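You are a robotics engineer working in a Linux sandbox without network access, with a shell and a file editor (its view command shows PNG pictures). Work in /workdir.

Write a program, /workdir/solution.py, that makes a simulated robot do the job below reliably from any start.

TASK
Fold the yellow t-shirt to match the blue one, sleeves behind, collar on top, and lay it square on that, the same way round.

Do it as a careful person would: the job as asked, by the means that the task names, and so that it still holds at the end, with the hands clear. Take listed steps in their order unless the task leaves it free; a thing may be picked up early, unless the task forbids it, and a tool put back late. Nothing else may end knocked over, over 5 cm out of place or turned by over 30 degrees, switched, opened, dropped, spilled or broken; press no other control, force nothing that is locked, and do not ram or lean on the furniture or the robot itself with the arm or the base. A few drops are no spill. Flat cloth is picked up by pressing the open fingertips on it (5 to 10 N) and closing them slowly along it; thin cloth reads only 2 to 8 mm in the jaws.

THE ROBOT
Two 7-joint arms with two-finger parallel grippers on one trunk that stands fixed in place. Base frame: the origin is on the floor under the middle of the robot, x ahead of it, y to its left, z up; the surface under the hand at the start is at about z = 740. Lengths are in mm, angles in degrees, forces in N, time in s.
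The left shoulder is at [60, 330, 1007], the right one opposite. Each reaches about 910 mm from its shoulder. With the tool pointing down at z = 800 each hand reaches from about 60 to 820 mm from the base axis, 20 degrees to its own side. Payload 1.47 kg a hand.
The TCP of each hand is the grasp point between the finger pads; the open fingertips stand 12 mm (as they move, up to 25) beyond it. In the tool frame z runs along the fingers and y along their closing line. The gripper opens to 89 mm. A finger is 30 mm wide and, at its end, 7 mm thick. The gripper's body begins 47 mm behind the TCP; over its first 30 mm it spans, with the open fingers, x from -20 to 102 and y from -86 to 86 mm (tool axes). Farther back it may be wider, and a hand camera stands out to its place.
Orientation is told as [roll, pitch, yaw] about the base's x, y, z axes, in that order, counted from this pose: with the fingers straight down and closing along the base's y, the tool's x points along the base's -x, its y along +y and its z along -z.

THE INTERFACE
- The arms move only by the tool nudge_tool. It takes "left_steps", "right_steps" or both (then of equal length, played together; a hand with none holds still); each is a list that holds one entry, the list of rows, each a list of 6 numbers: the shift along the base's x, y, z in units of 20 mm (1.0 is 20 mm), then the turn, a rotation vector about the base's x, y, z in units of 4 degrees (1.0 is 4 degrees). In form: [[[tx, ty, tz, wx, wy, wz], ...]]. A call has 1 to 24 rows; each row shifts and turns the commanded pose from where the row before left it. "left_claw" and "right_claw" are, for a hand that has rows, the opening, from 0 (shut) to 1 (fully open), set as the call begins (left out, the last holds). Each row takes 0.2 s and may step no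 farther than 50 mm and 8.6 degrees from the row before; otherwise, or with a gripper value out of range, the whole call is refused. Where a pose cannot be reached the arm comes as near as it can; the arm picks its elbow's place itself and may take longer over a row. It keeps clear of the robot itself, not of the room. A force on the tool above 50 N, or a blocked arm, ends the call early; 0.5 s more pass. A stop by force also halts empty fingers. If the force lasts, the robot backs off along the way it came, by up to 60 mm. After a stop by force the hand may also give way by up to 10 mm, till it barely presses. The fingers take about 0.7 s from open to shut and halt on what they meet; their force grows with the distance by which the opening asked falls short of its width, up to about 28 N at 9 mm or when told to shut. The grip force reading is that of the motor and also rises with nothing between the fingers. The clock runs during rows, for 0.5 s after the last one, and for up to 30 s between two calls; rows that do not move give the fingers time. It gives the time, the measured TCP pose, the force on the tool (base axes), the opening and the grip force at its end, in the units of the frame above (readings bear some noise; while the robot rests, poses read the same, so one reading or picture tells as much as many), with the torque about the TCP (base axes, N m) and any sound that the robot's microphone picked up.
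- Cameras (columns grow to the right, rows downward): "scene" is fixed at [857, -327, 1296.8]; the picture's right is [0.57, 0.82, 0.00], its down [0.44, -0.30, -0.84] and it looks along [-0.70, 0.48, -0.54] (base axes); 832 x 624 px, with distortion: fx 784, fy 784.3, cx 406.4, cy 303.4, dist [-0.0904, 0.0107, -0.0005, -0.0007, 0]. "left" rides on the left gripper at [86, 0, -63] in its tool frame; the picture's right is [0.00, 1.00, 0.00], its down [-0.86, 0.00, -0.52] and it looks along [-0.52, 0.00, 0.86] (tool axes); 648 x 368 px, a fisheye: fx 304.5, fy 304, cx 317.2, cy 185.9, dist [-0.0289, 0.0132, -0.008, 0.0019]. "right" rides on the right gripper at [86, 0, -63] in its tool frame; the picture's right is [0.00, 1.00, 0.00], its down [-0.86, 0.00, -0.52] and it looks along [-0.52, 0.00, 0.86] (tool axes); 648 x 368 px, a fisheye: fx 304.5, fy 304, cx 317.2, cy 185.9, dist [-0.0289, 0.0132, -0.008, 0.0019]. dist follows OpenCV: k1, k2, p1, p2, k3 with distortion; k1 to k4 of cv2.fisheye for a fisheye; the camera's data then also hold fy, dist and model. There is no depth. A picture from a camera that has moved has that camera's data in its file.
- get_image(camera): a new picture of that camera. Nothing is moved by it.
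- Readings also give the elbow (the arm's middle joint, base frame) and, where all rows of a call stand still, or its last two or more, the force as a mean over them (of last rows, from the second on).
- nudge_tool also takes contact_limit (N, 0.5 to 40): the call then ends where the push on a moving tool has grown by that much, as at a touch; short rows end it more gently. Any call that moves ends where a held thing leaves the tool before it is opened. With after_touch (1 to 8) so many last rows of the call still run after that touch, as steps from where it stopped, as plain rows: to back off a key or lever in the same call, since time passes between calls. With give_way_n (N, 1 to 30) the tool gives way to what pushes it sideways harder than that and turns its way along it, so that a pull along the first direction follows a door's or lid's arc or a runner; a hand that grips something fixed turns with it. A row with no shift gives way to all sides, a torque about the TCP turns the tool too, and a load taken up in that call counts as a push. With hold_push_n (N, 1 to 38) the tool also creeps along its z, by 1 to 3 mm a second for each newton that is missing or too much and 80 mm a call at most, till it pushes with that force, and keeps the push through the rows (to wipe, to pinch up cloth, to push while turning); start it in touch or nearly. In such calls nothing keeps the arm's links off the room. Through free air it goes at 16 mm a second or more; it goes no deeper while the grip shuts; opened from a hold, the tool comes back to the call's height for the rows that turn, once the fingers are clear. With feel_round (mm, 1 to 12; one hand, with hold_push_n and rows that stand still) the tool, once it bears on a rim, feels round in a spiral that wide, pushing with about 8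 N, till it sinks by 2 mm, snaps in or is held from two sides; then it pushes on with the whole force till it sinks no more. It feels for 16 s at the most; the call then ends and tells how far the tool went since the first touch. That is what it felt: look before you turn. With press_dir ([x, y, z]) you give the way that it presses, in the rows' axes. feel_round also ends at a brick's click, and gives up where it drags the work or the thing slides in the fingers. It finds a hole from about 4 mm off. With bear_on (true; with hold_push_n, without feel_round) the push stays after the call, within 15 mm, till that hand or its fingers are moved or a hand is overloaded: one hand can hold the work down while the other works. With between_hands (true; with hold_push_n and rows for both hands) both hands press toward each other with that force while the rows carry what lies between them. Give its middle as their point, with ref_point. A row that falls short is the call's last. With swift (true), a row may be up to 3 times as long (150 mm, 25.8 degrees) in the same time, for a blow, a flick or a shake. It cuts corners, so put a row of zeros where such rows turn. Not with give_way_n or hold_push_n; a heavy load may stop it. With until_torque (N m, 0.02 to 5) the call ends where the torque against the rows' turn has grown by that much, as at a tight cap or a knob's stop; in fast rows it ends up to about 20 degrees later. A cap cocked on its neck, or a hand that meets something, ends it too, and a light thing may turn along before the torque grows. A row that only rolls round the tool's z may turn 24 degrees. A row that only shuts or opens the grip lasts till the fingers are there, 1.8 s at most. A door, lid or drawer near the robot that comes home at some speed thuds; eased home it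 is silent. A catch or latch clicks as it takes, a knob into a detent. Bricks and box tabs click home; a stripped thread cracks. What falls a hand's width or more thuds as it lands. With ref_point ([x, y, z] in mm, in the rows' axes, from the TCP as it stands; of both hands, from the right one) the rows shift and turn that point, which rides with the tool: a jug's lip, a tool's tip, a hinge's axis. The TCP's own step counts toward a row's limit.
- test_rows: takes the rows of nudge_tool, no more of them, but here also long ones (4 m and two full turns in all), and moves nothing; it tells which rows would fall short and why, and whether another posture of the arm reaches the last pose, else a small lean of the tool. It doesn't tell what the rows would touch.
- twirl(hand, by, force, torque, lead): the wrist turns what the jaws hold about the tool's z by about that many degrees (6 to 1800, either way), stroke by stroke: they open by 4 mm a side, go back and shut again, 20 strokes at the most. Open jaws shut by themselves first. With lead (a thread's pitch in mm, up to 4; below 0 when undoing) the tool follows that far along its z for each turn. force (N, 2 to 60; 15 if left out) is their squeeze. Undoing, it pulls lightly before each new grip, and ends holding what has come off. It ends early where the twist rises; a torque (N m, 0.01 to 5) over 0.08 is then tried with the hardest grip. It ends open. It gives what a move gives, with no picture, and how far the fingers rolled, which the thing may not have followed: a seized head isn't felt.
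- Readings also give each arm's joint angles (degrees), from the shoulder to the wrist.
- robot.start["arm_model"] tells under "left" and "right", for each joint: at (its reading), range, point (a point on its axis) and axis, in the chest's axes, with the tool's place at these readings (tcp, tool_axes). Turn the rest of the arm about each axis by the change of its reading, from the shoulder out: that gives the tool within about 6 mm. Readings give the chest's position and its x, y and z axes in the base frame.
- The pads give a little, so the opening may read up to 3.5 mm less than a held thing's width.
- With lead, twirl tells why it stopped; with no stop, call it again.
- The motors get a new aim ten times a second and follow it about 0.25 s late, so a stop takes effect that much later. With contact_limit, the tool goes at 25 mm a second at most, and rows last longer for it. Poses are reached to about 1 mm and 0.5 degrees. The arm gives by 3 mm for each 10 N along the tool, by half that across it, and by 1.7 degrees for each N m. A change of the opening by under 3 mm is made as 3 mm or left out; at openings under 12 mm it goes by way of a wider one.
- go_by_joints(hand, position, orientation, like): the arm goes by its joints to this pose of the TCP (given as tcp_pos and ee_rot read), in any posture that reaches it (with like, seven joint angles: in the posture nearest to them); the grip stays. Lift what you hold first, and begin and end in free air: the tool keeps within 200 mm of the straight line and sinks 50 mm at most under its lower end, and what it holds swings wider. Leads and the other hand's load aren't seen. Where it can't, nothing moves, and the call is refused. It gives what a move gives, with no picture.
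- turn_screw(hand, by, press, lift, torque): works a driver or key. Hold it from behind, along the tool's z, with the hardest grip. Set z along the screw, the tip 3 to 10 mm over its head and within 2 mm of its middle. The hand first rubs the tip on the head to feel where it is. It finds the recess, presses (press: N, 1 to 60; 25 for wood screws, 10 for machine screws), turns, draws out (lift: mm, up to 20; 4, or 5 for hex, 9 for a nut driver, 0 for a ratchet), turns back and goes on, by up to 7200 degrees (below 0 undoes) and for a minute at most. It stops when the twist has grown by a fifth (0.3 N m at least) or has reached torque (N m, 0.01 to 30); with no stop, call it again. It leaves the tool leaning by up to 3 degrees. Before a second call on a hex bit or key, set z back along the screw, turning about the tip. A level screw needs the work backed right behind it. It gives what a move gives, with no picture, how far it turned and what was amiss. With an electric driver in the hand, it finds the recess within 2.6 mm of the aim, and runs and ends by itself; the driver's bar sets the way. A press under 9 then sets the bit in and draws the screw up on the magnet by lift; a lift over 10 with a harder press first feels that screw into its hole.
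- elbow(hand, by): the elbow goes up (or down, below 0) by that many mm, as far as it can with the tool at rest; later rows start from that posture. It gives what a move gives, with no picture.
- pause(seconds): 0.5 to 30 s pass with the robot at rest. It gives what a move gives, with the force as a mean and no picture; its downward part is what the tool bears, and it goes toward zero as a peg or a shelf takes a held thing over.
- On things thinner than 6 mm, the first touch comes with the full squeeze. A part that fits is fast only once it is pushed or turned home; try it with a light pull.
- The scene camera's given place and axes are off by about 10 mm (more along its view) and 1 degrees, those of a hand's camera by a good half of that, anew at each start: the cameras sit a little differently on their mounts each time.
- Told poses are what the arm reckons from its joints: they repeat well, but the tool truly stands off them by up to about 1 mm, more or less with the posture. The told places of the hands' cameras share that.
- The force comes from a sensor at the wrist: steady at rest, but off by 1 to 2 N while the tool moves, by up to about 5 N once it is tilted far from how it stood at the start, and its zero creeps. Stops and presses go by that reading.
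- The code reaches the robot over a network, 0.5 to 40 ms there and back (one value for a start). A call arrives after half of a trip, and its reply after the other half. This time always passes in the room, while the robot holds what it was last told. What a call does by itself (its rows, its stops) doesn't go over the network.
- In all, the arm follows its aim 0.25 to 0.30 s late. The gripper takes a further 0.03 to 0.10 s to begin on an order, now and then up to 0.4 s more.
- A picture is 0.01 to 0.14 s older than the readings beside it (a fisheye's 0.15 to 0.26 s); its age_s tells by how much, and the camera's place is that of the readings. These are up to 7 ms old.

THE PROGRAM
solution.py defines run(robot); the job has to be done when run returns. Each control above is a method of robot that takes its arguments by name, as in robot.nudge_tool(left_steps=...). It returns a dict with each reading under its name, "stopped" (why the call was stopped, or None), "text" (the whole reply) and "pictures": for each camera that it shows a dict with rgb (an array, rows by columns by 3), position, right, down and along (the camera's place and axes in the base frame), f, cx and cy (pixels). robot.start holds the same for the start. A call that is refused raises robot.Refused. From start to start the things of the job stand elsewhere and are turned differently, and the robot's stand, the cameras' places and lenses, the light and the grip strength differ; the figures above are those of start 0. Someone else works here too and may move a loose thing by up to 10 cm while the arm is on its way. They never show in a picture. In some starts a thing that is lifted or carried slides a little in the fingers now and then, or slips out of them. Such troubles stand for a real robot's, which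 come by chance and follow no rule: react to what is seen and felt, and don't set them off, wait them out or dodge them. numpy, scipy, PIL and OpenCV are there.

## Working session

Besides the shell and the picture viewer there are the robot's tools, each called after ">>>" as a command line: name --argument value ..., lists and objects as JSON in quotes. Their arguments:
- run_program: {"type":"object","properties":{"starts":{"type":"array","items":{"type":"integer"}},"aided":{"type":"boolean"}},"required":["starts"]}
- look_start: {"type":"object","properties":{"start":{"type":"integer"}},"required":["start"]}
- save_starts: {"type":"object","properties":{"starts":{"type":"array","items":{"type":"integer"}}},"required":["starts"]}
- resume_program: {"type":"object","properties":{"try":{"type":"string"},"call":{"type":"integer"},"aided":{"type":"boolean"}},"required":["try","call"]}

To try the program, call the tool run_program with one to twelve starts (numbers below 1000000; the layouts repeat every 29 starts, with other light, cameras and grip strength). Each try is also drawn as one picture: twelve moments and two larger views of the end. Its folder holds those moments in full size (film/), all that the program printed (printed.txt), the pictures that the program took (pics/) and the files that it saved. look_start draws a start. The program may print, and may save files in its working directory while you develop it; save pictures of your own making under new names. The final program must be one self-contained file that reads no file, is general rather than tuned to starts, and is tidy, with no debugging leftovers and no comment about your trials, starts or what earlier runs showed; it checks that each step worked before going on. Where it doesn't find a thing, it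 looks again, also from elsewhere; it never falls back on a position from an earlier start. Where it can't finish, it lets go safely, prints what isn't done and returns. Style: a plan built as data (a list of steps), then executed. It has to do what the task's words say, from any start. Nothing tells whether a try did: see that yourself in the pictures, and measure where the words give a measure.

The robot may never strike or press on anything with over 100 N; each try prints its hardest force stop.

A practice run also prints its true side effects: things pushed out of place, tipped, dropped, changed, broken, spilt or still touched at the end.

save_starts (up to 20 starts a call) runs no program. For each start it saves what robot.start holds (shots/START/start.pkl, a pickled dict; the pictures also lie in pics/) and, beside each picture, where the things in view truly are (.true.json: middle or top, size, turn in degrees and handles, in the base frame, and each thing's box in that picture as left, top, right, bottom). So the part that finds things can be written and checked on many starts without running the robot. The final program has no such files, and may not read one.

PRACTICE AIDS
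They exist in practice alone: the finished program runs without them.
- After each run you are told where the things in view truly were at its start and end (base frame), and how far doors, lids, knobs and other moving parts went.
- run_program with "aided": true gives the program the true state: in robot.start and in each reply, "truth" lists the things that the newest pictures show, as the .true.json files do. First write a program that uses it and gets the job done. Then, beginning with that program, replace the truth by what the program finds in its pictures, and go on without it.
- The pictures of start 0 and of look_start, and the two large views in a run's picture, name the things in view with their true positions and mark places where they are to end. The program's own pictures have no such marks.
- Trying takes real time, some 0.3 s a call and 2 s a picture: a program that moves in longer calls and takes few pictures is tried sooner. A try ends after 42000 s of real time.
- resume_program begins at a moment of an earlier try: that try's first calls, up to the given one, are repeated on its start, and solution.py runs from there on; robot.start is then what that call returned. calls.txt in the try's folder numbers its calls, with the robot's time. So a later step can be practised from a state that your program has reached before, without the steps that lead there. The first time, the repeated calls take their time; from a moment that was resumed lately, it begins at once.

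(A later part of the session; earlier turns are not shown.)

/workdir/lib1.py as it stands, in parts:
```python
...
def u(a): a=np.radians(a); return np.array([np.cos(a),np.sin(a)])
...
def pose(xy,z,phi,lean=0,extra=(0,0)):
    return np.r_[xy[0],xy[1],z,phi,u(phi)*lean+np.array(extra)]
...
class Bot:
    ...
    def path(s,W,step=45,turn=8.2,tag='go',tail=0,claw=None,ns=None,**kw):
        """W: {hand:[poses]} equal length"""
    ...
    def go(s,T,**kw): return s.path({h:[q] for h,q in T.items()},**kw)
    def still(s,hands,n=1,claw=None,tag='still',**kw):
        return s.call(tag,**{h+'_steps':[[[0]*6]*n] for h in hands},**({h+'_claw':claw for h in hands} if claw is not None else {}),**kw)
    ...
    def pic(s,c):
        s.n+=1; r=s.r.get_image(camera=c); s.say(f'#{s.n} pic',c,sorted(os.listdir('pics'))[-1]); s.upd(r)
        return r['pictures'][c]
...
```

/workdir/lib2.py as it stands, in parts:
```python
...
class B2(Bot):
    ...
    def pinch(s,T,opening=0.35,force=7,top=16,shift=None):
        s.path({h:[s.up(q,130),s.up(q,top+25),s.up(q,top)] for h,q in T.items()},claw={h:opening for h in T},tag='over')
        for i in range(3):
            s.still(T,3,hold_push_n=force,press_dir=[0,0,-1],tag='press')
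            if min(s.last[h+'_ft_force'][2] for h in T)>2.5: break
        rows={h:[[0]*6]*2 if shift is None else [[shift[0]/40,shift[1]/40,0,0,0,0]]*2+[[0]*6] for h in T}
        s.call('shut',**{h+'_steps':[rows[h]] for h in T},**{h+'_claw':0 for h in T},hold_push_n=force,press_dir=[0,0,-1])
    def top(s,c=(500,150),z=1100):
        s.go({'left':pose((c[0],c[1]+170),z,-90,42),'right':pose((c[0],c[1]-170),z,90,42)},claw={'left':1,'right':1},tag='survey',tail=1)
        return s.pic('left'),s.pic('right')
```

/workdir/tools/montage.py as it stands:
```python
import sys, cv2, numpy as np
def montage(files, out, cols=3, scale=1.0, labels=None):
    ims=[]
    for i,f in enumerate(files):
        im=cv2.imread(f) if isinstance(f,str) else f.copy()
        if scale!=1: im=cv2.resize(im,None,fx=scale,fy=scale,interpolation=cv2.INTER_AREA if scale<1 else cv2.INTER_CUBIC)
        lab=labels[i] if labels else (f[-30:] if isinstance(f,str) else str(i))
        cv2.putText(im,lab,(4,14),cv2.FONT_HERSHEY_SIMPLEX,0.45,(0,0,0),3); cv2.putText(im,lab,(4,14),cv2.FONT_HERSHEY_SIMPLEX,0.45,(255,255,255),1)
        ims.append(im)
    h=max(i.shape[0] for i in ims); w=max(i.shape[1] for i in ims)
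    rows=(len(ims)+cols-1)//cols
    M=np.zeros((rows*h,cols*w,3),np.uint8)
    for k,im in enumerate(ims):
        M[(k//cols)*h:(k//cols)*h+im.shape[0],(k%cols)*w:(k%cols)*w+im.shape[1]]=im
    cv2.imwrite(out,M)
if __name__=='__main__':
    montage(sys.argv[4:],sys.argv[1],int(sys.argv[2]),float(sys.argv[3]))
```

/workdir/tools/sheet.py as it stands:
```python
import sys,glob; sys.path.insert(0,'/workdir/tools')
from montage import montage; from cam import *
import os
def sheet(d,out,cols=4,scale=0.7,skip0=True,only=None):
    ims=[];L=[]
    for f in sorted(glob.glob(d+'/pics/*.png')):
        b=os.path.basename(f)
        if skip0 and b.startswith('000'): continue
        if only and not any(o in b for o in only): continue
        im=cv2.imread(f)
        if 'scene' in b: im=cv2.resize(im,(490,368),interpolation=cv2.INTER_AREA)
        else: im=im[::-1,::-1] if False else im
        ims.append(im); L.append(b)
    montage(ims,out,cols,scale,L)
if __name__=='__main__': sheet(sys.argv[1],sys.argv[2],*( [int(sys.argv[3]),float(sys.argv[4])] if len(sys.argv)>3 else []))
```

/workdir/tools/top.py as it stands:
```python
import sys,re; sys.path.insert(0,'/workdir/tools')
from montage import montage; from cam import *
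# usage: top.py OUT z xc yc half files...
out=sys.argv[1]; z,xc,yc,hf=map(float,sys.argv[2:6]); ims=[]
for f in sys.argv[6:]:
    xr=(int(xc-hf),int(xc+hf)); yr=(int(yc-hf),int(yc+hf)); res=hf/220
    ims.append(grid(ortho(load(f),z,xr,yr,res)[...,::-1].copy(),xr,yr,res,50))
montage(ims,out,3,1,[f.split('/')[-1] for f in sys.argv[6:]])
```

View /workdir/view/s.jpg

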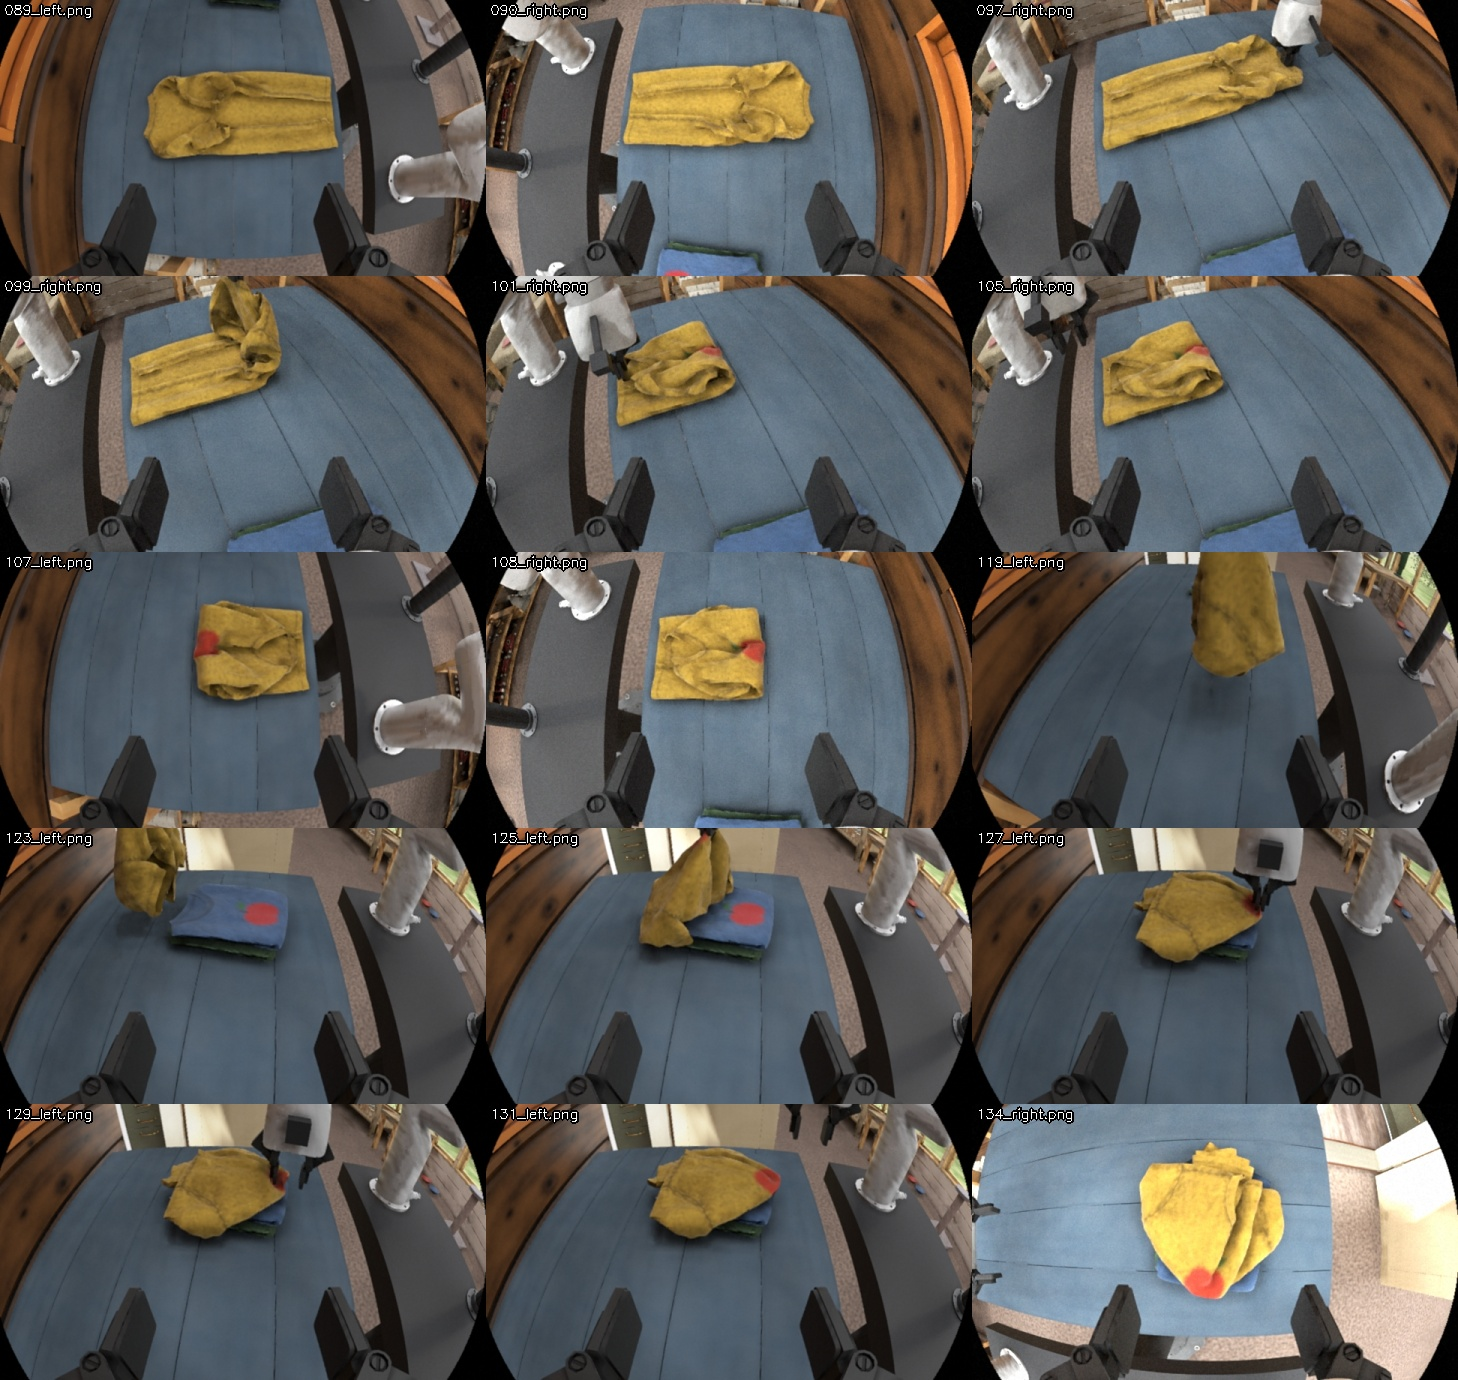

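```bash
cd /workdir
stat -c '%w %y %n' runs/008_start9 runs/008_start9/solution.py runs/008_start9/log.txt runs/009_start9 runs/009_start9/solution.py runs/009_start9/log.txt solution.py; grep -n '' runs/009_start9/calls.txt | sed -n '66,72p'; python3 tools/top.py view/o.jpg 750 490 160 260 runs/009_start9/pics/089_left.png runs/009_start9/pics/090_right.png runs/008_start9/pics/070_right.png
```

```text
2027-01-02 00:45:19.912329327 +0000 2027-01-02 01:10:03.436400249 +0000 runs/008_start9
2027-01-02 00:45:19.916329327 +0000 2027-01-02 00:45:19.921152697 +0000 runs/008_start9/solution.py
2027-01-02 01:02:09.331333963 +0000 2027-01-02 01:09:47.952399509 +0000 runs/008_start9/log.txt
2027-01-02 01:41:10.520489507 +0000 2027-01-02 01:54:33.828527910 +0000 runs/009_start9
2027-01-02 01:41:10.520489507 +0000 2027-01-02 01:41:10.526876671 +0000 runs/009_start9/solution.py
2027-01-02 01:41:13.150766611 +0000 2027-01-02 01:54:18.320527169 +0000 runs/009_start9/log.txt
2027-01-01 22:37:05.712374600 +0000 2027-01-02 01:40:25.749463938 +0000 solution.py
66:66 129.5 s nudge_tool
67:67 132.1 s nudge_tool
68:68 132.1 s get_image
69:69 132.2 s get_image
70:70 134.4 s nudge_tool
71:71 136.2 s nudge_tool
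72:72 137.3 s nudge_tool
```

View /workdir/view/o.jpg

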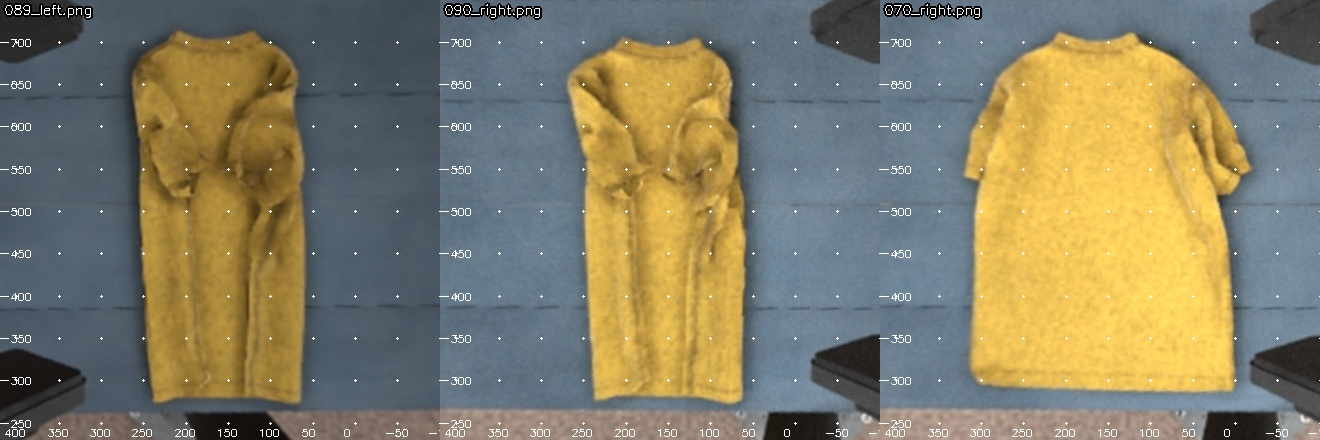

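```bash
cd /workdir && cat > solution.py <<'E'
import sys,os; sys.path.insert(0,'/workdir')
from lib2 import *
def pair(c,z,psi,half,lean=35):
    n=u(psi+90); c=np.array(c,float); z=z+14.7*np.sin(np.radians(lean))
    return {'left':pose(c+n*half,z,psi-90,lean),'right':pose(c-n*half,z,psi+90,lean)}
def run(robot):
    b=B2(robot)
    def both(W,**k): b.path({h:[w[h] for w in W] for h in W[0]},**k)
    f=lambda x,z:pair((x,151+(x-290)*.03),z,1.5,58)
    b.pinch(f(290,740),top=10)
    both([f(315,800),f(400,875),f(490,895),f(590,865),f(650,810),f(678,765)],step=35,tag='half'); b.pic('scene'); b.pic('left')
    b.still(H,1,claw=.45,tag='open')
    both([f(678,750)],tag='down')
    for i in range(3):
        b.still(H,3,hold_push_n=7,press_dir=[0,0,-1],tag='press')
        if min(b.last[h+'_ft_force'][2] for h in H)>2.5: break
    b.pic('left')
    b.still(H,2,claw=0,hold_push_n=7,press_dir=[0,0,-1],tag='shut'); b.pic('left')
    both([f(660,810),f(580,910),f(490,990),f(480,1030)],step=35,tag='lift'); b.pic('scene')
    c=np.array([457.,-252]); d=u(-8)
    g=lambda s,z:pair(c+d*s,z,-8,58)
    both([g(125,1030)],tag='carry',tail=1); b.pic('scene')
    both([g(110,985),g(40,925),g(-40,850),g(-78,795)],step=25,tag='lay'); b.pic('scene')
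    b.still(H,1,claw=.35,tag='open')
    both([g(-115,795),g(-120,880)],step=22,tag='wipe')
    b.top((457,-252),1020)
    b.go({'left':pose((400,-50),900,-70,70)},tail=1); b.pic('left')
    # again
    b.pinch(g(-78,778),opening=.45,top=12)
    both([g(-60,840),g(20,940),g(105,1010),g(125,1030)],step=35,tag='lift',tail=1); b.pic('scene')
    both([g(110,985),g(40,925),g(-40,850),g(-78,795)],step=25,tag='lay')
    b.still(H,1,claw=.35,tag='open')
    both([g(-115,795),g(-120,880)],step=22,tag='wipe')
    b.top((457,-252),1020)
E
python3 tools/fake.py 9
```

```text
9 56
```

>>> resume_program --try "009_start9" --call 67 --aided true

```text
start 9: the program ran to its end; ended at 185 s after 36 calls; force stops 0; side effects: none; picture: runs/010_start9/film.png
truly, at the start (base frame, mm): yellow t-shirt middle [498.0, 78.0, 766.0], its own corners (two of the hem, then the upper outer ends) [[517.0, 75.0, 741.0], [472.0, 124.0, 741.0], [443.0, 155.0, 745.0], [578.0, 20.0, 741.0]], the middle of its top edge [474.0, 190.0, 741.0], 24% lying open; folded blue t-shirt middle [465.0, -253.0, 771.0], turned -98.0 degrees; folded green t-shirt middle [474.0, -257.0, 750.0], turned -100.0 degrees
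truly, at the end (base frame, mm): yellow t-shirt middle [477.0, -233.0, 800.0], its own corners (two of the hem, then the upper outer ends) [[335.0, -257.0, 771.0], [352.0, -195.0, 792.0], [510.0, -211.0, 803.0], [525.0, -272.0, 823.0]], the middle of its top edge [439.0, -150.0, 800.0], 29% lying open; folded blue t-shirt middle [464.0, -253.0, 771.0], turned -98.0 degrees; folded green t-shirt middle [474.0, -257.0, 750.0], turned -100.0 degrees
```

```bash
cd /workdir && stat -c '%w %y %n' runs/010_start9 runs/010_start9/log.txt; cut -c1-200 runs/010_start9/log.txt | awk '!/^      T/ || !seen[$0]++' | grep -v ' pic ' && python3 tools/sheet.py runs/010_start9 view/s.jpg 3 0.75
```

```text
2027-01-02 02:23:09.248609918 +0000 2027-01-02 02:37:48.400651947 +0000 runs/010_start9
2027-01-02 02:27:09.077225416 +0000 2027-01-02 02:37:32.128651169 +0000 runs/010_start9/log.txt
      T {'own_corners': [[278.0, 126.0, 754.0], [290.0, 185.0, 750.0], [545.0, 207.0, 756.0], [541.0, 135.0, 755.0]], 'neck': [701.0, 164.0, 742.0], 'lies_open': 0.54, 'top_z': 782.0}
#1 [    5 sim 135.1] over | l [288, 209, 759, -89, 1, -35] F[-0.3, 0.3, 0.4] w31.2 | r [291, 93, 759, 91, -1, 35] F[0.2, 0.2, 0.8] w30.8 
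#2 [   13 sim 136.3] press | l [289, 209, 753, -89, 1, -35] F[-1.0, 0.2, 3.2] w31.2 | r [291, 94, 752, 91, -1, 35] F[0.1, 0.4, 2.9] w30.8 
#3 [  105 sim 142.1] shut | l [290, 210, 753, -89, 1, -35] F[0.8, 0.9, 6.5] w3.6 | r [291, 94, 751, 91, -1, 35] F[-0.5, 1.0, 6.8] w4.0 
#4 [  163 sim 146.2] half | l [675, 220, 770, -88, 1, -35] F[-0.1, 0.3, 0.0] w3.6 | r [679, 103, 770, 92, -1, 35] F[-0.3, 0.5, 0.7] w4.0 
      T {'own_corners': [[663.0, 133.0, 777.0], [663.0, 204.0, 775.0], [556.0, 202.0, 750.0], [544.0, 138.0, 753.0]], 'neck': [697.0, 167.0, 742.0], 'lies_open': 0.25, 'top_z': 787.0}
#7 [  189 sim 147.9] open | l [675, 220, 771, -88, 1, -35] F[0.1, 0.4, 0.0] w39.5 | r [678, 103, 770, 92, -1, 35] F[0.0, 0.3, 0.5] w40.1 
#8 [  201 sim 148.9] down | l [676, 221, 759, -89, 0, -35] F[-0.3, 0.0, 0.4] w39.5 | r [679, 105, 759, 92, -1, 35] F[-0.2, 0.3, 1.7] w40.1 
#9 [  217 sim 150.1] press | l [677, 221, 754, -89, 0, -35] F[-2.2, 0.7, 6.7] w40.5 | r [679, 105, 756, 92, -1, 35] F[-0.3, -0.2, 4.5] w40.1 
      T {'own_corners': [[666.0, 132.0, 772.0], [687.0, 206.0, 768.0], [555.0, 202.0, 750.0], [543.0, 138.0, 753.0]], 'neck': [697.0, 167.0, 743.0], 'lies_open': 0.25, 'top_z': 784.0}
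#11 [  241 sim 151.5] shut | l [677, 221, 755, -89, 0, -35] F[-0.9, 0.6, 6.4] w4.0 | r [680, 106, 756, 92, -1, 35] F[-1.5, -0.9, 5.6] w4.8 
      T {'own_corners': [[675.0, 133.0, 776.0], [677.0, 206.0, 769.0], [564.0, 205.0, 750.0], [551.0, 141.0, 753.0]], 'neck': [702.0, 170.0, 747.0], 'lies_open': 0.25, 'top_z': 784.0}
#13 [  283 sim 154.7] lift | l [478, 214, 1034, -88, 1, -35] F[-0.4, 0.1, -0.4] w4.0 | r [481, 98, 1035, 91, -1, 35] F[-0.2, 0.5, 0.2] w4.8 
      T {'own_corners': [[475.0, 125.0, 1054.0], [479.0, 200.0, 1048.0], [457.0, 205.0, 886.0], [466.0, 151.0, 870.0]], 'neck': [499.0, 243.0, 976.0], 'lies_open': 0.12, 'top_z': 1054.0}
#15 [  325 sim 157.8] carry | l [589, -212, 1039, -98, -5, -35] F[-0.4, 0.4, -0.1] w4.0 | r [573, -326, 1037, 82, 5, 35] F[-0.2, 0.6, 0.4] w4.8 
      T {'own_corners': [[571.0, -298.0, 1056.0], [588.0, -227.0, 1053.0], [576.0, -216.0, 888.0], [573.0, -270.0, 871.0]], 'neck': [622.0, -191.0, 981.0], 'lies_open': 0.12, 'top_z': 1057.0}
#17 [  378 sim 161.2] lay | l [388, -184, 804, -98, -5, -35] F[0.5, 0.2, 0.6] w4.0 | r [372, -299, 804, 82, 5, 35] F[-0.1, 0.2, 0.7] w4.8 
      T {'own_corners': [[369.0, -272.0, 823.0], [387.0, -198.0, 819.0], [515.0, -205.0, 804.0], [522.0, -267.0, 812.0]], 'neck': [439.0, -159.0, 811.0], 'lies_open': 0.28, 'top_z': 851.0}
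#19 [  398 sim 162.5] open | l [388, -184, 803, -98, -5, -35] F[-0.3, 0.4, 0.4] w30.8 | r [372, -299, 804, 82, 5, 35] F[-0.1, 0.4, 0.7] w30.8 
#20 [  420 sim 164.3] wipe | l [346, -178, 889, -98, -5, -34] F[-0.3, 0.0, -0.1] w30.8 | r [329, -292, 888, 82, 5, 35] F[-0.2, 0.2, 1.1] w30.8 
#21 [  423 sim 166.3] survey | l [458, -82, 1020, -90, 0, -42] F[-0.3, 0.2, -0.5] w88.3 | r [458, -421, 1020, 90, 0, 42] F[-0.5, 0.4, 0.7] w88.3 
      T {'own_corners': [[330.0, -260.0, 793.0], [351.0, -199.0, 786.0], [516.0, -205.0, 805.0], [520.0, -266.0, 812.0]], 'neck': [448.0, -153.0, 813.0], 'lies_open': 0.3, 'top_z': 847.0}
#24 [  426 sim 168.3] go | l [400, -51, 900, -70, 24, -66] F[-0.2, 0.1, -0.2] w88.3 | r [458, -421, 1020, 90, 0, 42] F[-0.1, 0.2, 0.5] w88.3 
#26 [  437 sim 171.1] over | l [388, -183, 799, -98, -5, -35] F[0.1, -0.2, 1.3] w40.5 | r [371, -299, 798, 82, 5, 35] F[-0.4, 0.5, 0.8] w39.5 
#27 [  453 sim 172.3] press | l [389, -184, 797, -98, -5, -35] F[-0.3, 0.8, 5.0] w40.9 | r [371, -299, 793, 82, 5, 35] F[-0.7, 0.9, 4.0] w39.5 
#28 [  476 sim 173.7] shut | l [391, -184, 797, -98, -4, -35] F[2.0, 1.0, 6.2] w3.2 | r [372, -299, 793, 82, 5, 35] F[-1.9, 0.1, 6.5] w3.6 
#29 [  527 sim 176.8] lift | l [586, -211, 1033, -98, -5, -34] F[-0.3, 0.1, -0.5] w3.2 | r [572, -327, 1036, 82, 5, 35] F[-0.4, 0.2, 0.4] w3.6 
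      T {'own_corners': [[538.0, -299.0, 1023.0], [555.0, -218.0, 1034.0], [572.0, -225.0, 885.0], [599.0, -278.0, 875.0]], 'neck': [602.0, -179.0, 985.0], 'lies_open': 0.12, 'top_z': 1050.0}
#31 [  579 sim 180.2] lay | l [389, -184, 804, -98, -5, -35] F[0.0, 0.2, 0.7] w3.2 | r [371, -299, 804, 82, 5, 34] F[0.1, 0.2, 0.9] w3.6 
#32 [  594 sim 181.4] open | l [389, -184, 804, -98, -5, -35] F[-0.4, 0.2, 0.3] w30.8 | r [372, -298, 804, 82, 5, 34] F[-0.1, 0.0, 0.6] w31.2 
#33 [  617 sim 183.2] wipe | l [347, -178, 888, -98, -5, -35] F[-0.2, 0.5, 0.0] w31.2 | r [330, -293, 888, 82, 5, 35] F[-0.1, 0.3, 0.5] w31.5 
#34 [  621 sim 185.2] survey | l [457, -82, 1021, -90, 0, -42] F[-0.4, 0.6, 0.5] w88.7 | r [458, -422, 1020, 90, 0, 42] F[-0.1, 0.1, 0.6] w88.7 
      T {'own_corners': [[335.0, -257.0, 771.0], [352.0, -195.0, 792.0], [510.0, -211.0, 803.0], [525.0, -272.0, 823.0]], 'neck': [439.0, -150.0, 800.0], 'lies_open': 0.29, 'top_z': 837.0}
```

View /workdir/view/s.jpg

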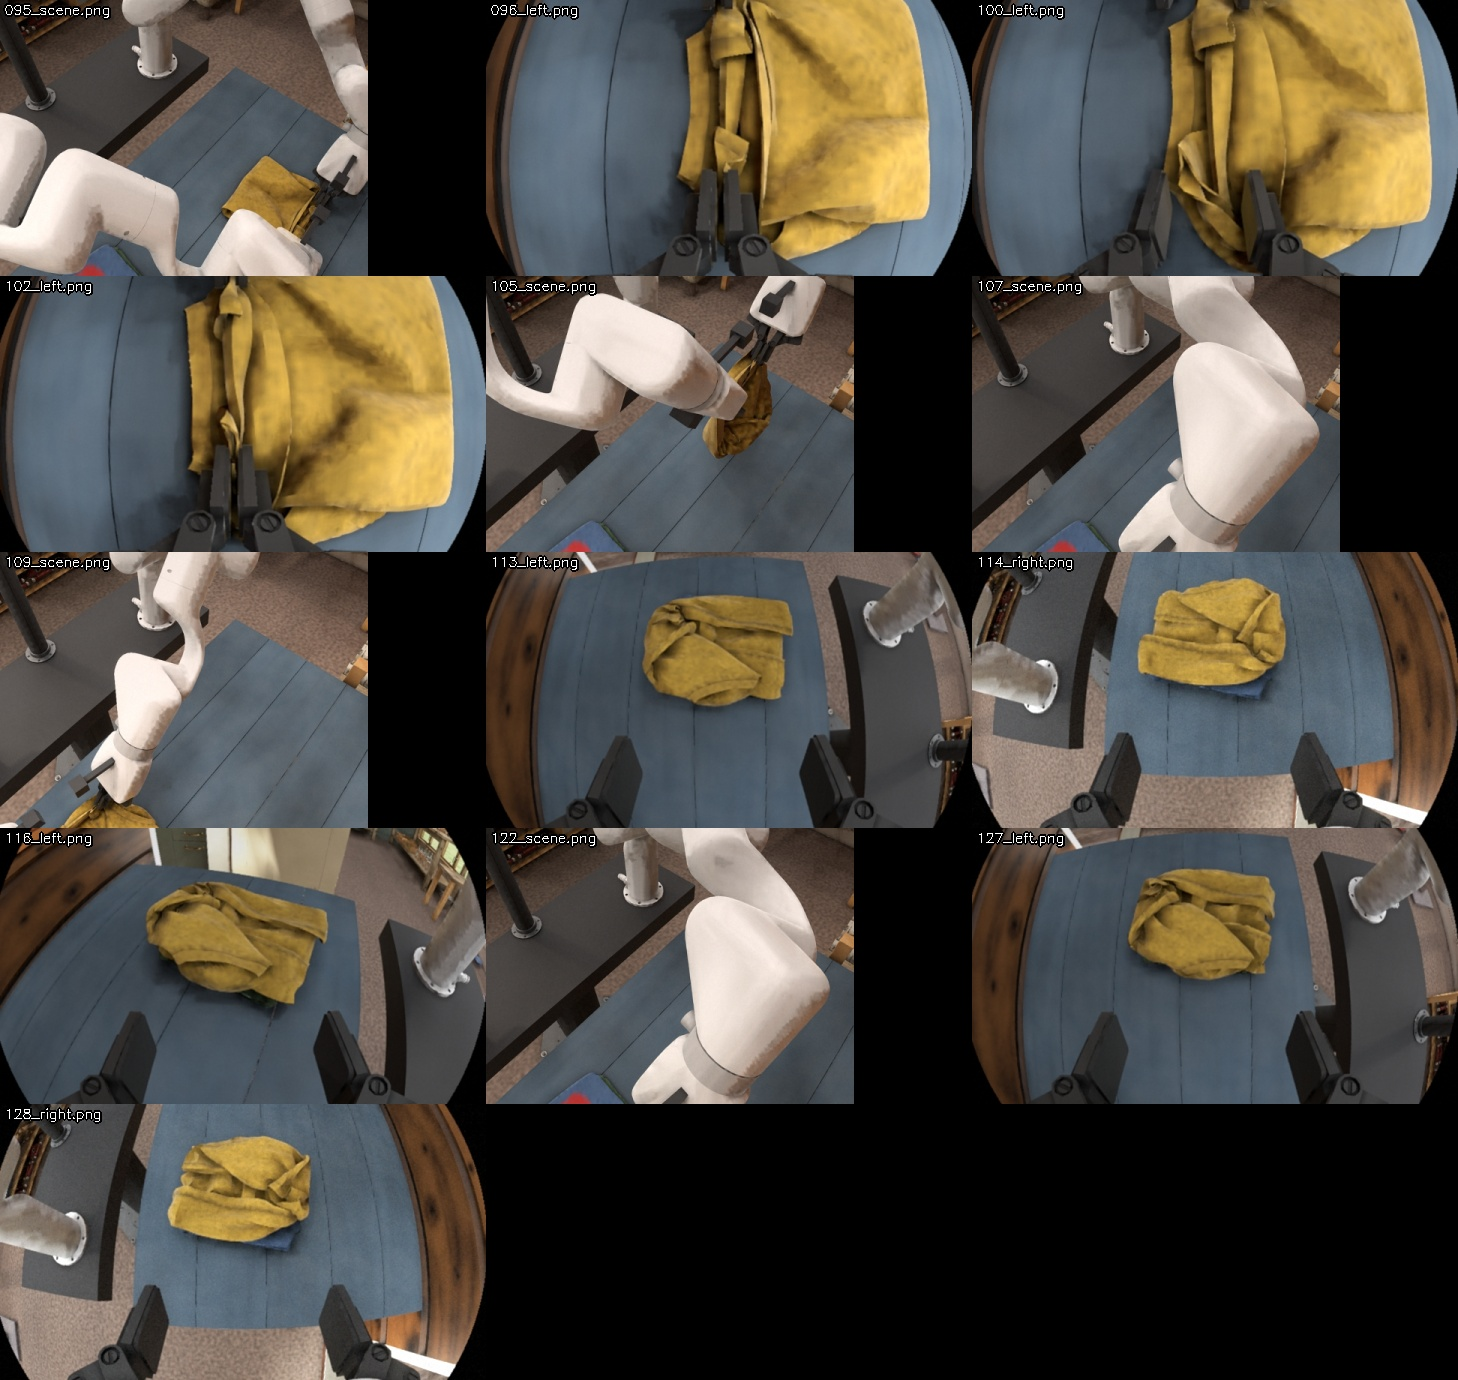

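```bash
cd /workdir
cat >> lib2.py <<'E'
    def both(s,W,**k): return s.path({h:[w[h] for w in W] for h in W[0]},**k)
def pair(c,z,psi,half,lean=35):
    n=u(psi+90); c=np.array(c,float); z=z+14.7*np.sin(np.radians(lean))
    return {'left':pose(c+n*half,z,psi-90,lean),'right':pose(c-n*half,z,psi+90,lean)}
def variant():
    n=int(open('/tmp/variant').read()); open('/tmp/variant','w').write(str(n+1)); return n
E
cat > solution.py <<'E'
import sys,os; sys.path.insert(0,'/workdir')
from lib2 import *
def run(robot):
    b=B2(robot); both=b.both; v=variant()
    c=np.array([457.,-252]); d=u(-8)
    g=lambda s,z,half=60:pair(c+d*s,z,-8,half)
    f=lambda x,z:pair((x,151+(x-290)*.03),z,1.5,60)
    def look():
        b.top((457,-252),1020)
        b.go({'left':pose((400,-50),900,-70,70)},tail=1); b.pic('left')
    if v==0:
        b.pinch(f(674,740),top=10); b.pic('left')
        both([f(650,800),f(570,875),f(480,895),f(385,865),f(320,810),f(289,758)],step=35,tag='half'); b.pic('left')
        b.still(H,1,claw=.35,tag='open')
        both([f(255,758),f(250,850)],step=22,tag='wipe')
        b.top((400,155),1020)
        b.pinch(f(312,740),opening=.45,top=16); b.pic('left')
        both([f(330,810),f(400,910),f(480,990),f(490,1030)],step=35,tag='lift'); b.pic('scene')
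        both([g(125,1030)],tag='carry',tail=1)
        both([g(110,975),g(40,915),g(-30,845),g(-58,788)],step=25,tag='lay'); b.pic('left')
        b.still(H,1,claw=.45,tag='open')
        both([g(-58,880)],step=22,tag='up'); look()
    if v==1:
        b.pinch(f(674,740),top=10)
        both([f(650,800),f(570,900),f(480,1010),f(380,1130),f(380,1230)],step=40,tag='lift',tail=1); b.pic('scene')
        both([g(-105,1230)],tag='carry',tail=2); b.pic('scene')
        both([g(-95,1170),g(0,1075),g(100,980)],step=25,tag='lay1'); b.pic('scene'); b.pic('left')
        both([g(20,935),g(-50,860),g(-82,797)],step=25,tag='lay2')
        b.still(H,1,claw=.35,tag='open')
        both([g(-115,797),g(-120,880)],step=22,tag='wipe'); look()
    if v==2:
        b.pinch(f(290,740),top=10)
        both([f(315,800),f(400,875),f(490,895),f(590,865),f(650,810),f(678,762)],step=35,tag='half')
        b.still(H,1,claw=.35,tag='open')
        both([f(712,760),f(715,850)],step=22,tag='wipe')
        b.top((590,160),1020)
        b.pinch(f(497,740),top=16); b.pic('left')
        both([f(515,810),f(590,910),f(680,990),f(690,1030)],step=35,tag='lift'); b.pic('scene')
        both([g(-120,1030)],tag='carry',tail=1)
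        both([g(-105,985),g(-30,925),g(50,850),g(95,792)],step=25,tag='lay'); b.pic('left')
        b.still(H,1,claw=.35,tag='open')
        both([g(128,800),g(130,880)],step=22,tag='wipe'); look()
E
echo 0 > /tmp/variant; python3 tools/fake.py 9 9 9; echo 0 > /tmp/variant
```

```text
9 42
9 28
9 38
```

>>> resume_program --try "009_start9" --call 67 --aided true

```text
start 9: the program ran to its end; ended at 174 s after 29 calls; force stops 0; side effects: none; picture: runs/011_start9/film.png
truly, at the start (base frame, mm): yellow t-shirt middle [498.0, 78.0, 766.0], its own corners (two of the hem, then the upper outer ends) [[517.0, 75.0, 741.0], [472.0, 124.0, 741.0], [443.0, 155.0, 745.0], [578.0, 20.0, 741.0]], the middle of its top edge [474.0, 190.0, 741.0], 24% lying open; folded blue t-shirt middle [465.0, -253.0, 771.0], turned -98.0 degrees; folded green t-shirt middle [474.0, -257.0, 750.0], turned -100.0 degrees
truly, at the end (base frame, mm): yellow t-shirt middle [480.0, -234.0, 795.0], its own corners (two of the hem, then the upper outer ends) [[540.0, -150.0, 766.0], [413.0, -210.0, 784.0], [492.0, -157.0, 791.0], [489.0, -349.0, 746.0]], the middle of its top edge [349.0, -230.0, 790.0], 33% lying open; folded blue t-shirt middle [464.0, -253.0, 771.0], turned -98.0 degrees
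```

>>> resume_program --try "009_start9" --call 67 --aided true

```text
start 9: the program ran to its end; ended at 160 s after 19 calls; force stops 0; side effects: none; picture: runs/012_start9/film.png
truly, at the start (base frame, mm): yellow t-shirt middle [498.0, 78.0, 766.0], its own corners (two of the hem, then the upper outer ends) [[517.0, 75.0, 741.0], [472.0, 124.0, 741.0], [443.0, 155.0, 745.0], [578.0, 20.0, 741.0]], the middle of its top edge [474.0, 190.0, 741.0], 24% lying open; folded blue t-shirt middle [465.0, -253.0, 771.0], turned -98.0 degrees; folded green t-shirt middle [474.0, -257.0, 750.0], turned -100.0 degrees
truly, at the end (base frame, mm): yellow t-shirt middle [444.0, -244.0, 788.0], its own corners (two of the hem, then the upper outer ends) [[332.0, -308.0, 747.0], [415.0, -104.0, 750.0], [480.0, -157.0, 796.0], [463.0, -346.0, 791.0]], the middle of its top edge [338.0, -233.0, 793.0], 33% lying open; folded blue t-shirt middle [465.0, -253.0, 771.0], turned -98.0 degrees; folded green t-shirt middle [474.0, -257.0, 750.0], turned -100.0 degrees
```

>>> resume_program --try "009_start9" --call 67 --aided true

```text
start 9: the program ran to its end; ended at 179 s after 27 calls; force stops 0; side effects: none; picture: runs/013_start9/film.png
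truly, at the start (base frame, mm): yellow t-shirt middle [498.0, 78.0, 766.0], its own corners (two of the hem, then the upper outer ends) [[517.0, 75.0, 741.0], [472.0, 124.0, 741.0], [443.0, 155.0, 745.0], [578.0, 20.0, 741.0]], the middle of its top edge [474.0, 190.0, 741.0], 24% lying open; folded blue t-shirt middle [465.0, -253.0, 771.0], turned -98.0 degrees; folded green t-shirt middle [474.0, -257.0, 750.0], turned -100.0 degrees
truly, at the end (base frame, mm): yellow t-shirt middle [424.0, -168.0, 789.0], its own corners (two of the hem, then the upper outer ends) [[404.0, -96.0, 744.0], [440.0, -173.0, 793.0], [450.0, -168.0, 819.0], [382.0, -144.0, 756.0]], the middle of its top edge [348.0, -77.0, 755.0], 24% lying open; folded blue t-shirt middle [465.0, -253.0, 771.0], turned -98.0 degrees; folded green t-shirt middle [474.0, -257.0, 750.0], turned -100.0 degrees
```

```bash
cd /workdir; for r in 011 012 013; do echo == $r; cut -c1-200 runs/${r}_start9/log.txt | awk '!/^      T/ || !seen[$0]++' | grep -E ' T |shut|reach|stopp'; python3 tools/sheet.py runs/${r}_start9 view/s$r.jpg 3 0.7; done
```

```text
== 011
      T {'own_corners': [[278.0, 126.0, 754.0], [290.0, 185.0, 750.0], [545.0, 207.0, 756.0], [541.0, 135.0, 755.0]], 'neck': [701.0, 164.0, 742.0], 'lies_open': 0.54, 'top_z': 782.0}
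#4 [   49 sim 138.7] shut | l [674, 223, 751, -89, 1, -35] F[-0.8, 0.8, 6.8] w3.2 | r [676, 104, 750, 91, -1, 35] F[-1.5, 0.4, 6.8] w2.1 
      T {'own_corners': [[292.0, 130.0, 754.0], [304.0, 190.0, 750.0], [558.0, 209.0, 755.0], [559.0, 134.0, 755.0]], 'neck': [692.0, 165.0, 744.0], 'lies_open': 0.52, 'top_z': 778.0}
      T {'own_corners': [[285.0, 132.0, 748.0], [296.0, 188.0, 746.0], [396.0, 233.0, 754.0], [411.0, 123.0, 760.0]], 'neck': [299.0, 153.0, 763.0], 'lies_open': 0.27, 'top_z': 789.0}
#9 [  126 sim 144.6] wipe | l [277, 211, 763, -88, 1, -35] F[-0.1, 0.7, 0.0] w31.2 | r [273, 91, 765, 92, -1, 35] F[-0.8, 1.1, 0.3] w31.2  left hand out of reach, approached as far as the arm can: row
      T {'own_corners': [[285.0, 132.0, 748.0], [297.0, 187.0, 747.0], [398.0, 234.0, 754.0], [413.0, 124.0, 759.0]], 'neck': [261.0, 151.0, 764.0], 'lies_open': 0.3, 'top_z': 794.0}
#16 [  295 sim 157.4] shut | l [312, 211, 755, -89, 1, -35] F[0.2, 0.4, 8.0] w6.1 | r [315, 93, 754, 92, -1, 35] F[-0.1, 0.1, 7.1] w4.0 
      T {'own_corners': [[284.0, 133.0, 749.0], [298.0, 188.0, 747.0], [392.0, 233.0, 754.0], [407.0, 123.0, 759.0]], 'neck': [292.0, 155.0, 761.0], 'lies_open': 0.26, 'top_z': 784.0}
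      T {'own_corners': [[431.0, 268.0, 818.0], [467.0, 205.0, 1009.0], [512.0, 257.0, 957.0], [467.0, 55.0, 898.0]], 'neck': [466.0, 160.0, 1032.0], 'lies_open': 0.16, 'top_z': 1058.0}
      T {'own_corners': [[539.0, -151.0, 766.0], [412.0, -210.0, 783.0], [486.0, -158.0, 793.0], [489.0, -349.0, 747.0]], 'neck': [378.0, -235.0, 802.0], 'lies_open': 0.29, 'top_z': 839.0}
      T {'own_corners': [[540.0, -150.0, 766.0], [413.0, -210.0, 784.0], [492.0, -157.0, 791.0], [489.0, -349.0, 746.0]], 'neck': [349.0, -230.0, 790.0], 'lies_open': 0.33, 'top_z': 834.0}
== 012
      T {'own_corners': [[278.0, 126.0, 754.0], [290.0, 185.0, 750.0], [545.0, 207.0, 756.0], [541.0, 135.0, 755.0]], 'neck': [701.0, 164.0, 742.0], 'lies_open': 0.54, 'top_z': 782.0}
#4 [   38 sim 138.7] shut | l [674, 223, 751, -89, 1, -35] F[-0.8, 0.8, 6.8] w3.2 | r [676, 104, 750, 91, -1, 35] F[-1.5, 0.4, 6.8] w2.1 
      T {'own_corners': [[322.0, 116.0, 828.0], [343.0, 213.0, 846.0], [335.0, 250.0, 1100.0], [332.0, 95.0, 1087.0]], 'neck': [391.0, 154.0, 1224.0], 'lies_open': 0.11, 'top_z': 1240.0}
      T {'own_corners': [[293.0, -282.0, 830.0], [347.0, -158.0, 849.0], [333.0, -129.0, 1104.0], [294.0, -301.0, 1088.0]], 'neck': [366.0, -237.0, 1228.0], 'lies_open': 0.11, 'top_z': 1244.0}
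      T {'own_corners': [[326.0, -305.0, 753.0], [412.0, -104.0, 750.0], [520.0, -163.0, 857.0], [483.0, -321.0, 847.0]], 'neck': [569.0, -266.0, 978.0], 'lies_open': 0.35, 'top_z': 994.0}
      T {'own_corners': [[326.0, -305.0, 753.0], [412.0, -104.0, 750.0], [516.0, -163.0, 857.0], [483.0, -321.0, 847.0]], 'neck': [569.0, -266.0, 978.0], 'lies_open': 0.35, 'top_z': 993.0}
      T {'own_corners': [[332.0, -308.0, 747.0], [415.0, -104.0, 750.0], [480.0, -157.0, 796.0], [463.0, -346.0, 791.0]], 'neck': [338.0, -233.0, 793.0], 'lies_open': 0.33, 'top_z': 826.0}
== 013
      T {'own_corners': [[278.0, 126.0, 754.0], [290.0, 185.0, 750.0], [545.0, 207.0, 756.0], [541.0, 135.0, 755.0]], 'neck': [701.0, 164.0, 742.0], 'lies_open': 0.54, 'top_z': 782.0}
#4 [   89 sim 143.5] shut | l [291, 211, 752, -89, 1, -35] F[0.6, -0.1, 7.0] w4.0 | r [292, 92, 752, 91, -1, 35] F[0.0, 0.4, 7.0] w4.8 
      T {'own_corners': [[717.0, 136.0, 742.0], [693.0, 199.0, 749.0], [552.0, 198.0, 751.0], [545.0, 132.0, 754.0]], 'neck': [695.0, 165.0, 742.0], 'lies_open': 0.27, 'top_z': 789.0}
#14 [  230 sim 159.5] shut | l [495, 217, 755, -89, 1, -35] F[-1.7, 0.6, 6.5] w2.1 | r [499, 98, 750, 92, -1, 35] F[-1.8, -0.8, 8.6] w0.0 
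      T {'own_corners': [[709.0, 136.0, 746.0], [683.0, 204.0, 748.0], [547.0, 198.0, 753.0], [542.0, 133.0, 753.0]], 'neck': [691.0, 169.0, 742.0], 'lies_open': 0.27, 'top_z': 781.0}
#16 [  266 sim 162.8] lift | l [688, 223, 1036, -89, 1, -35] F[-0.2, 0.2, -0.3] w2.1 | r [686, 102, 1013, 92, -1, 35] F[-0.2, 0.7, 0.5] w0.0  right hand out of reach, approached as far as the arm can:
      T {'own_corners': [[735.0, 233.0, 742.0], [760.0, 225.0, 827.0], [693.0, 238.0, 927.0], [651.0, 150.0, 753.0]], 'neck': [670.0, 273.0, 781.0], 'lies_open': 0.15, 'top_z': 1034.0}
      T {'own_corners': [[404.0, -96.0, 745.0], [441.0, -173.0, 793.0], [454.0, -168.0, 819.0], [382.0, -144.0, 756.0]], 'neck': [350.0, -76.0, 757.0], 'lies_open': 0.24, 'top_z': 831.0}
      T {'own_corners': [[404.0, -96.0, 744.0], [440.0, -173.0, 793.0], [450.0, -168.0, 819.0], [382.0, -144.0, 756.0]], 'neck': [348.0, -77.0, 755.0], 'lies_open': 0.24, 'top_z': 831.0}
```

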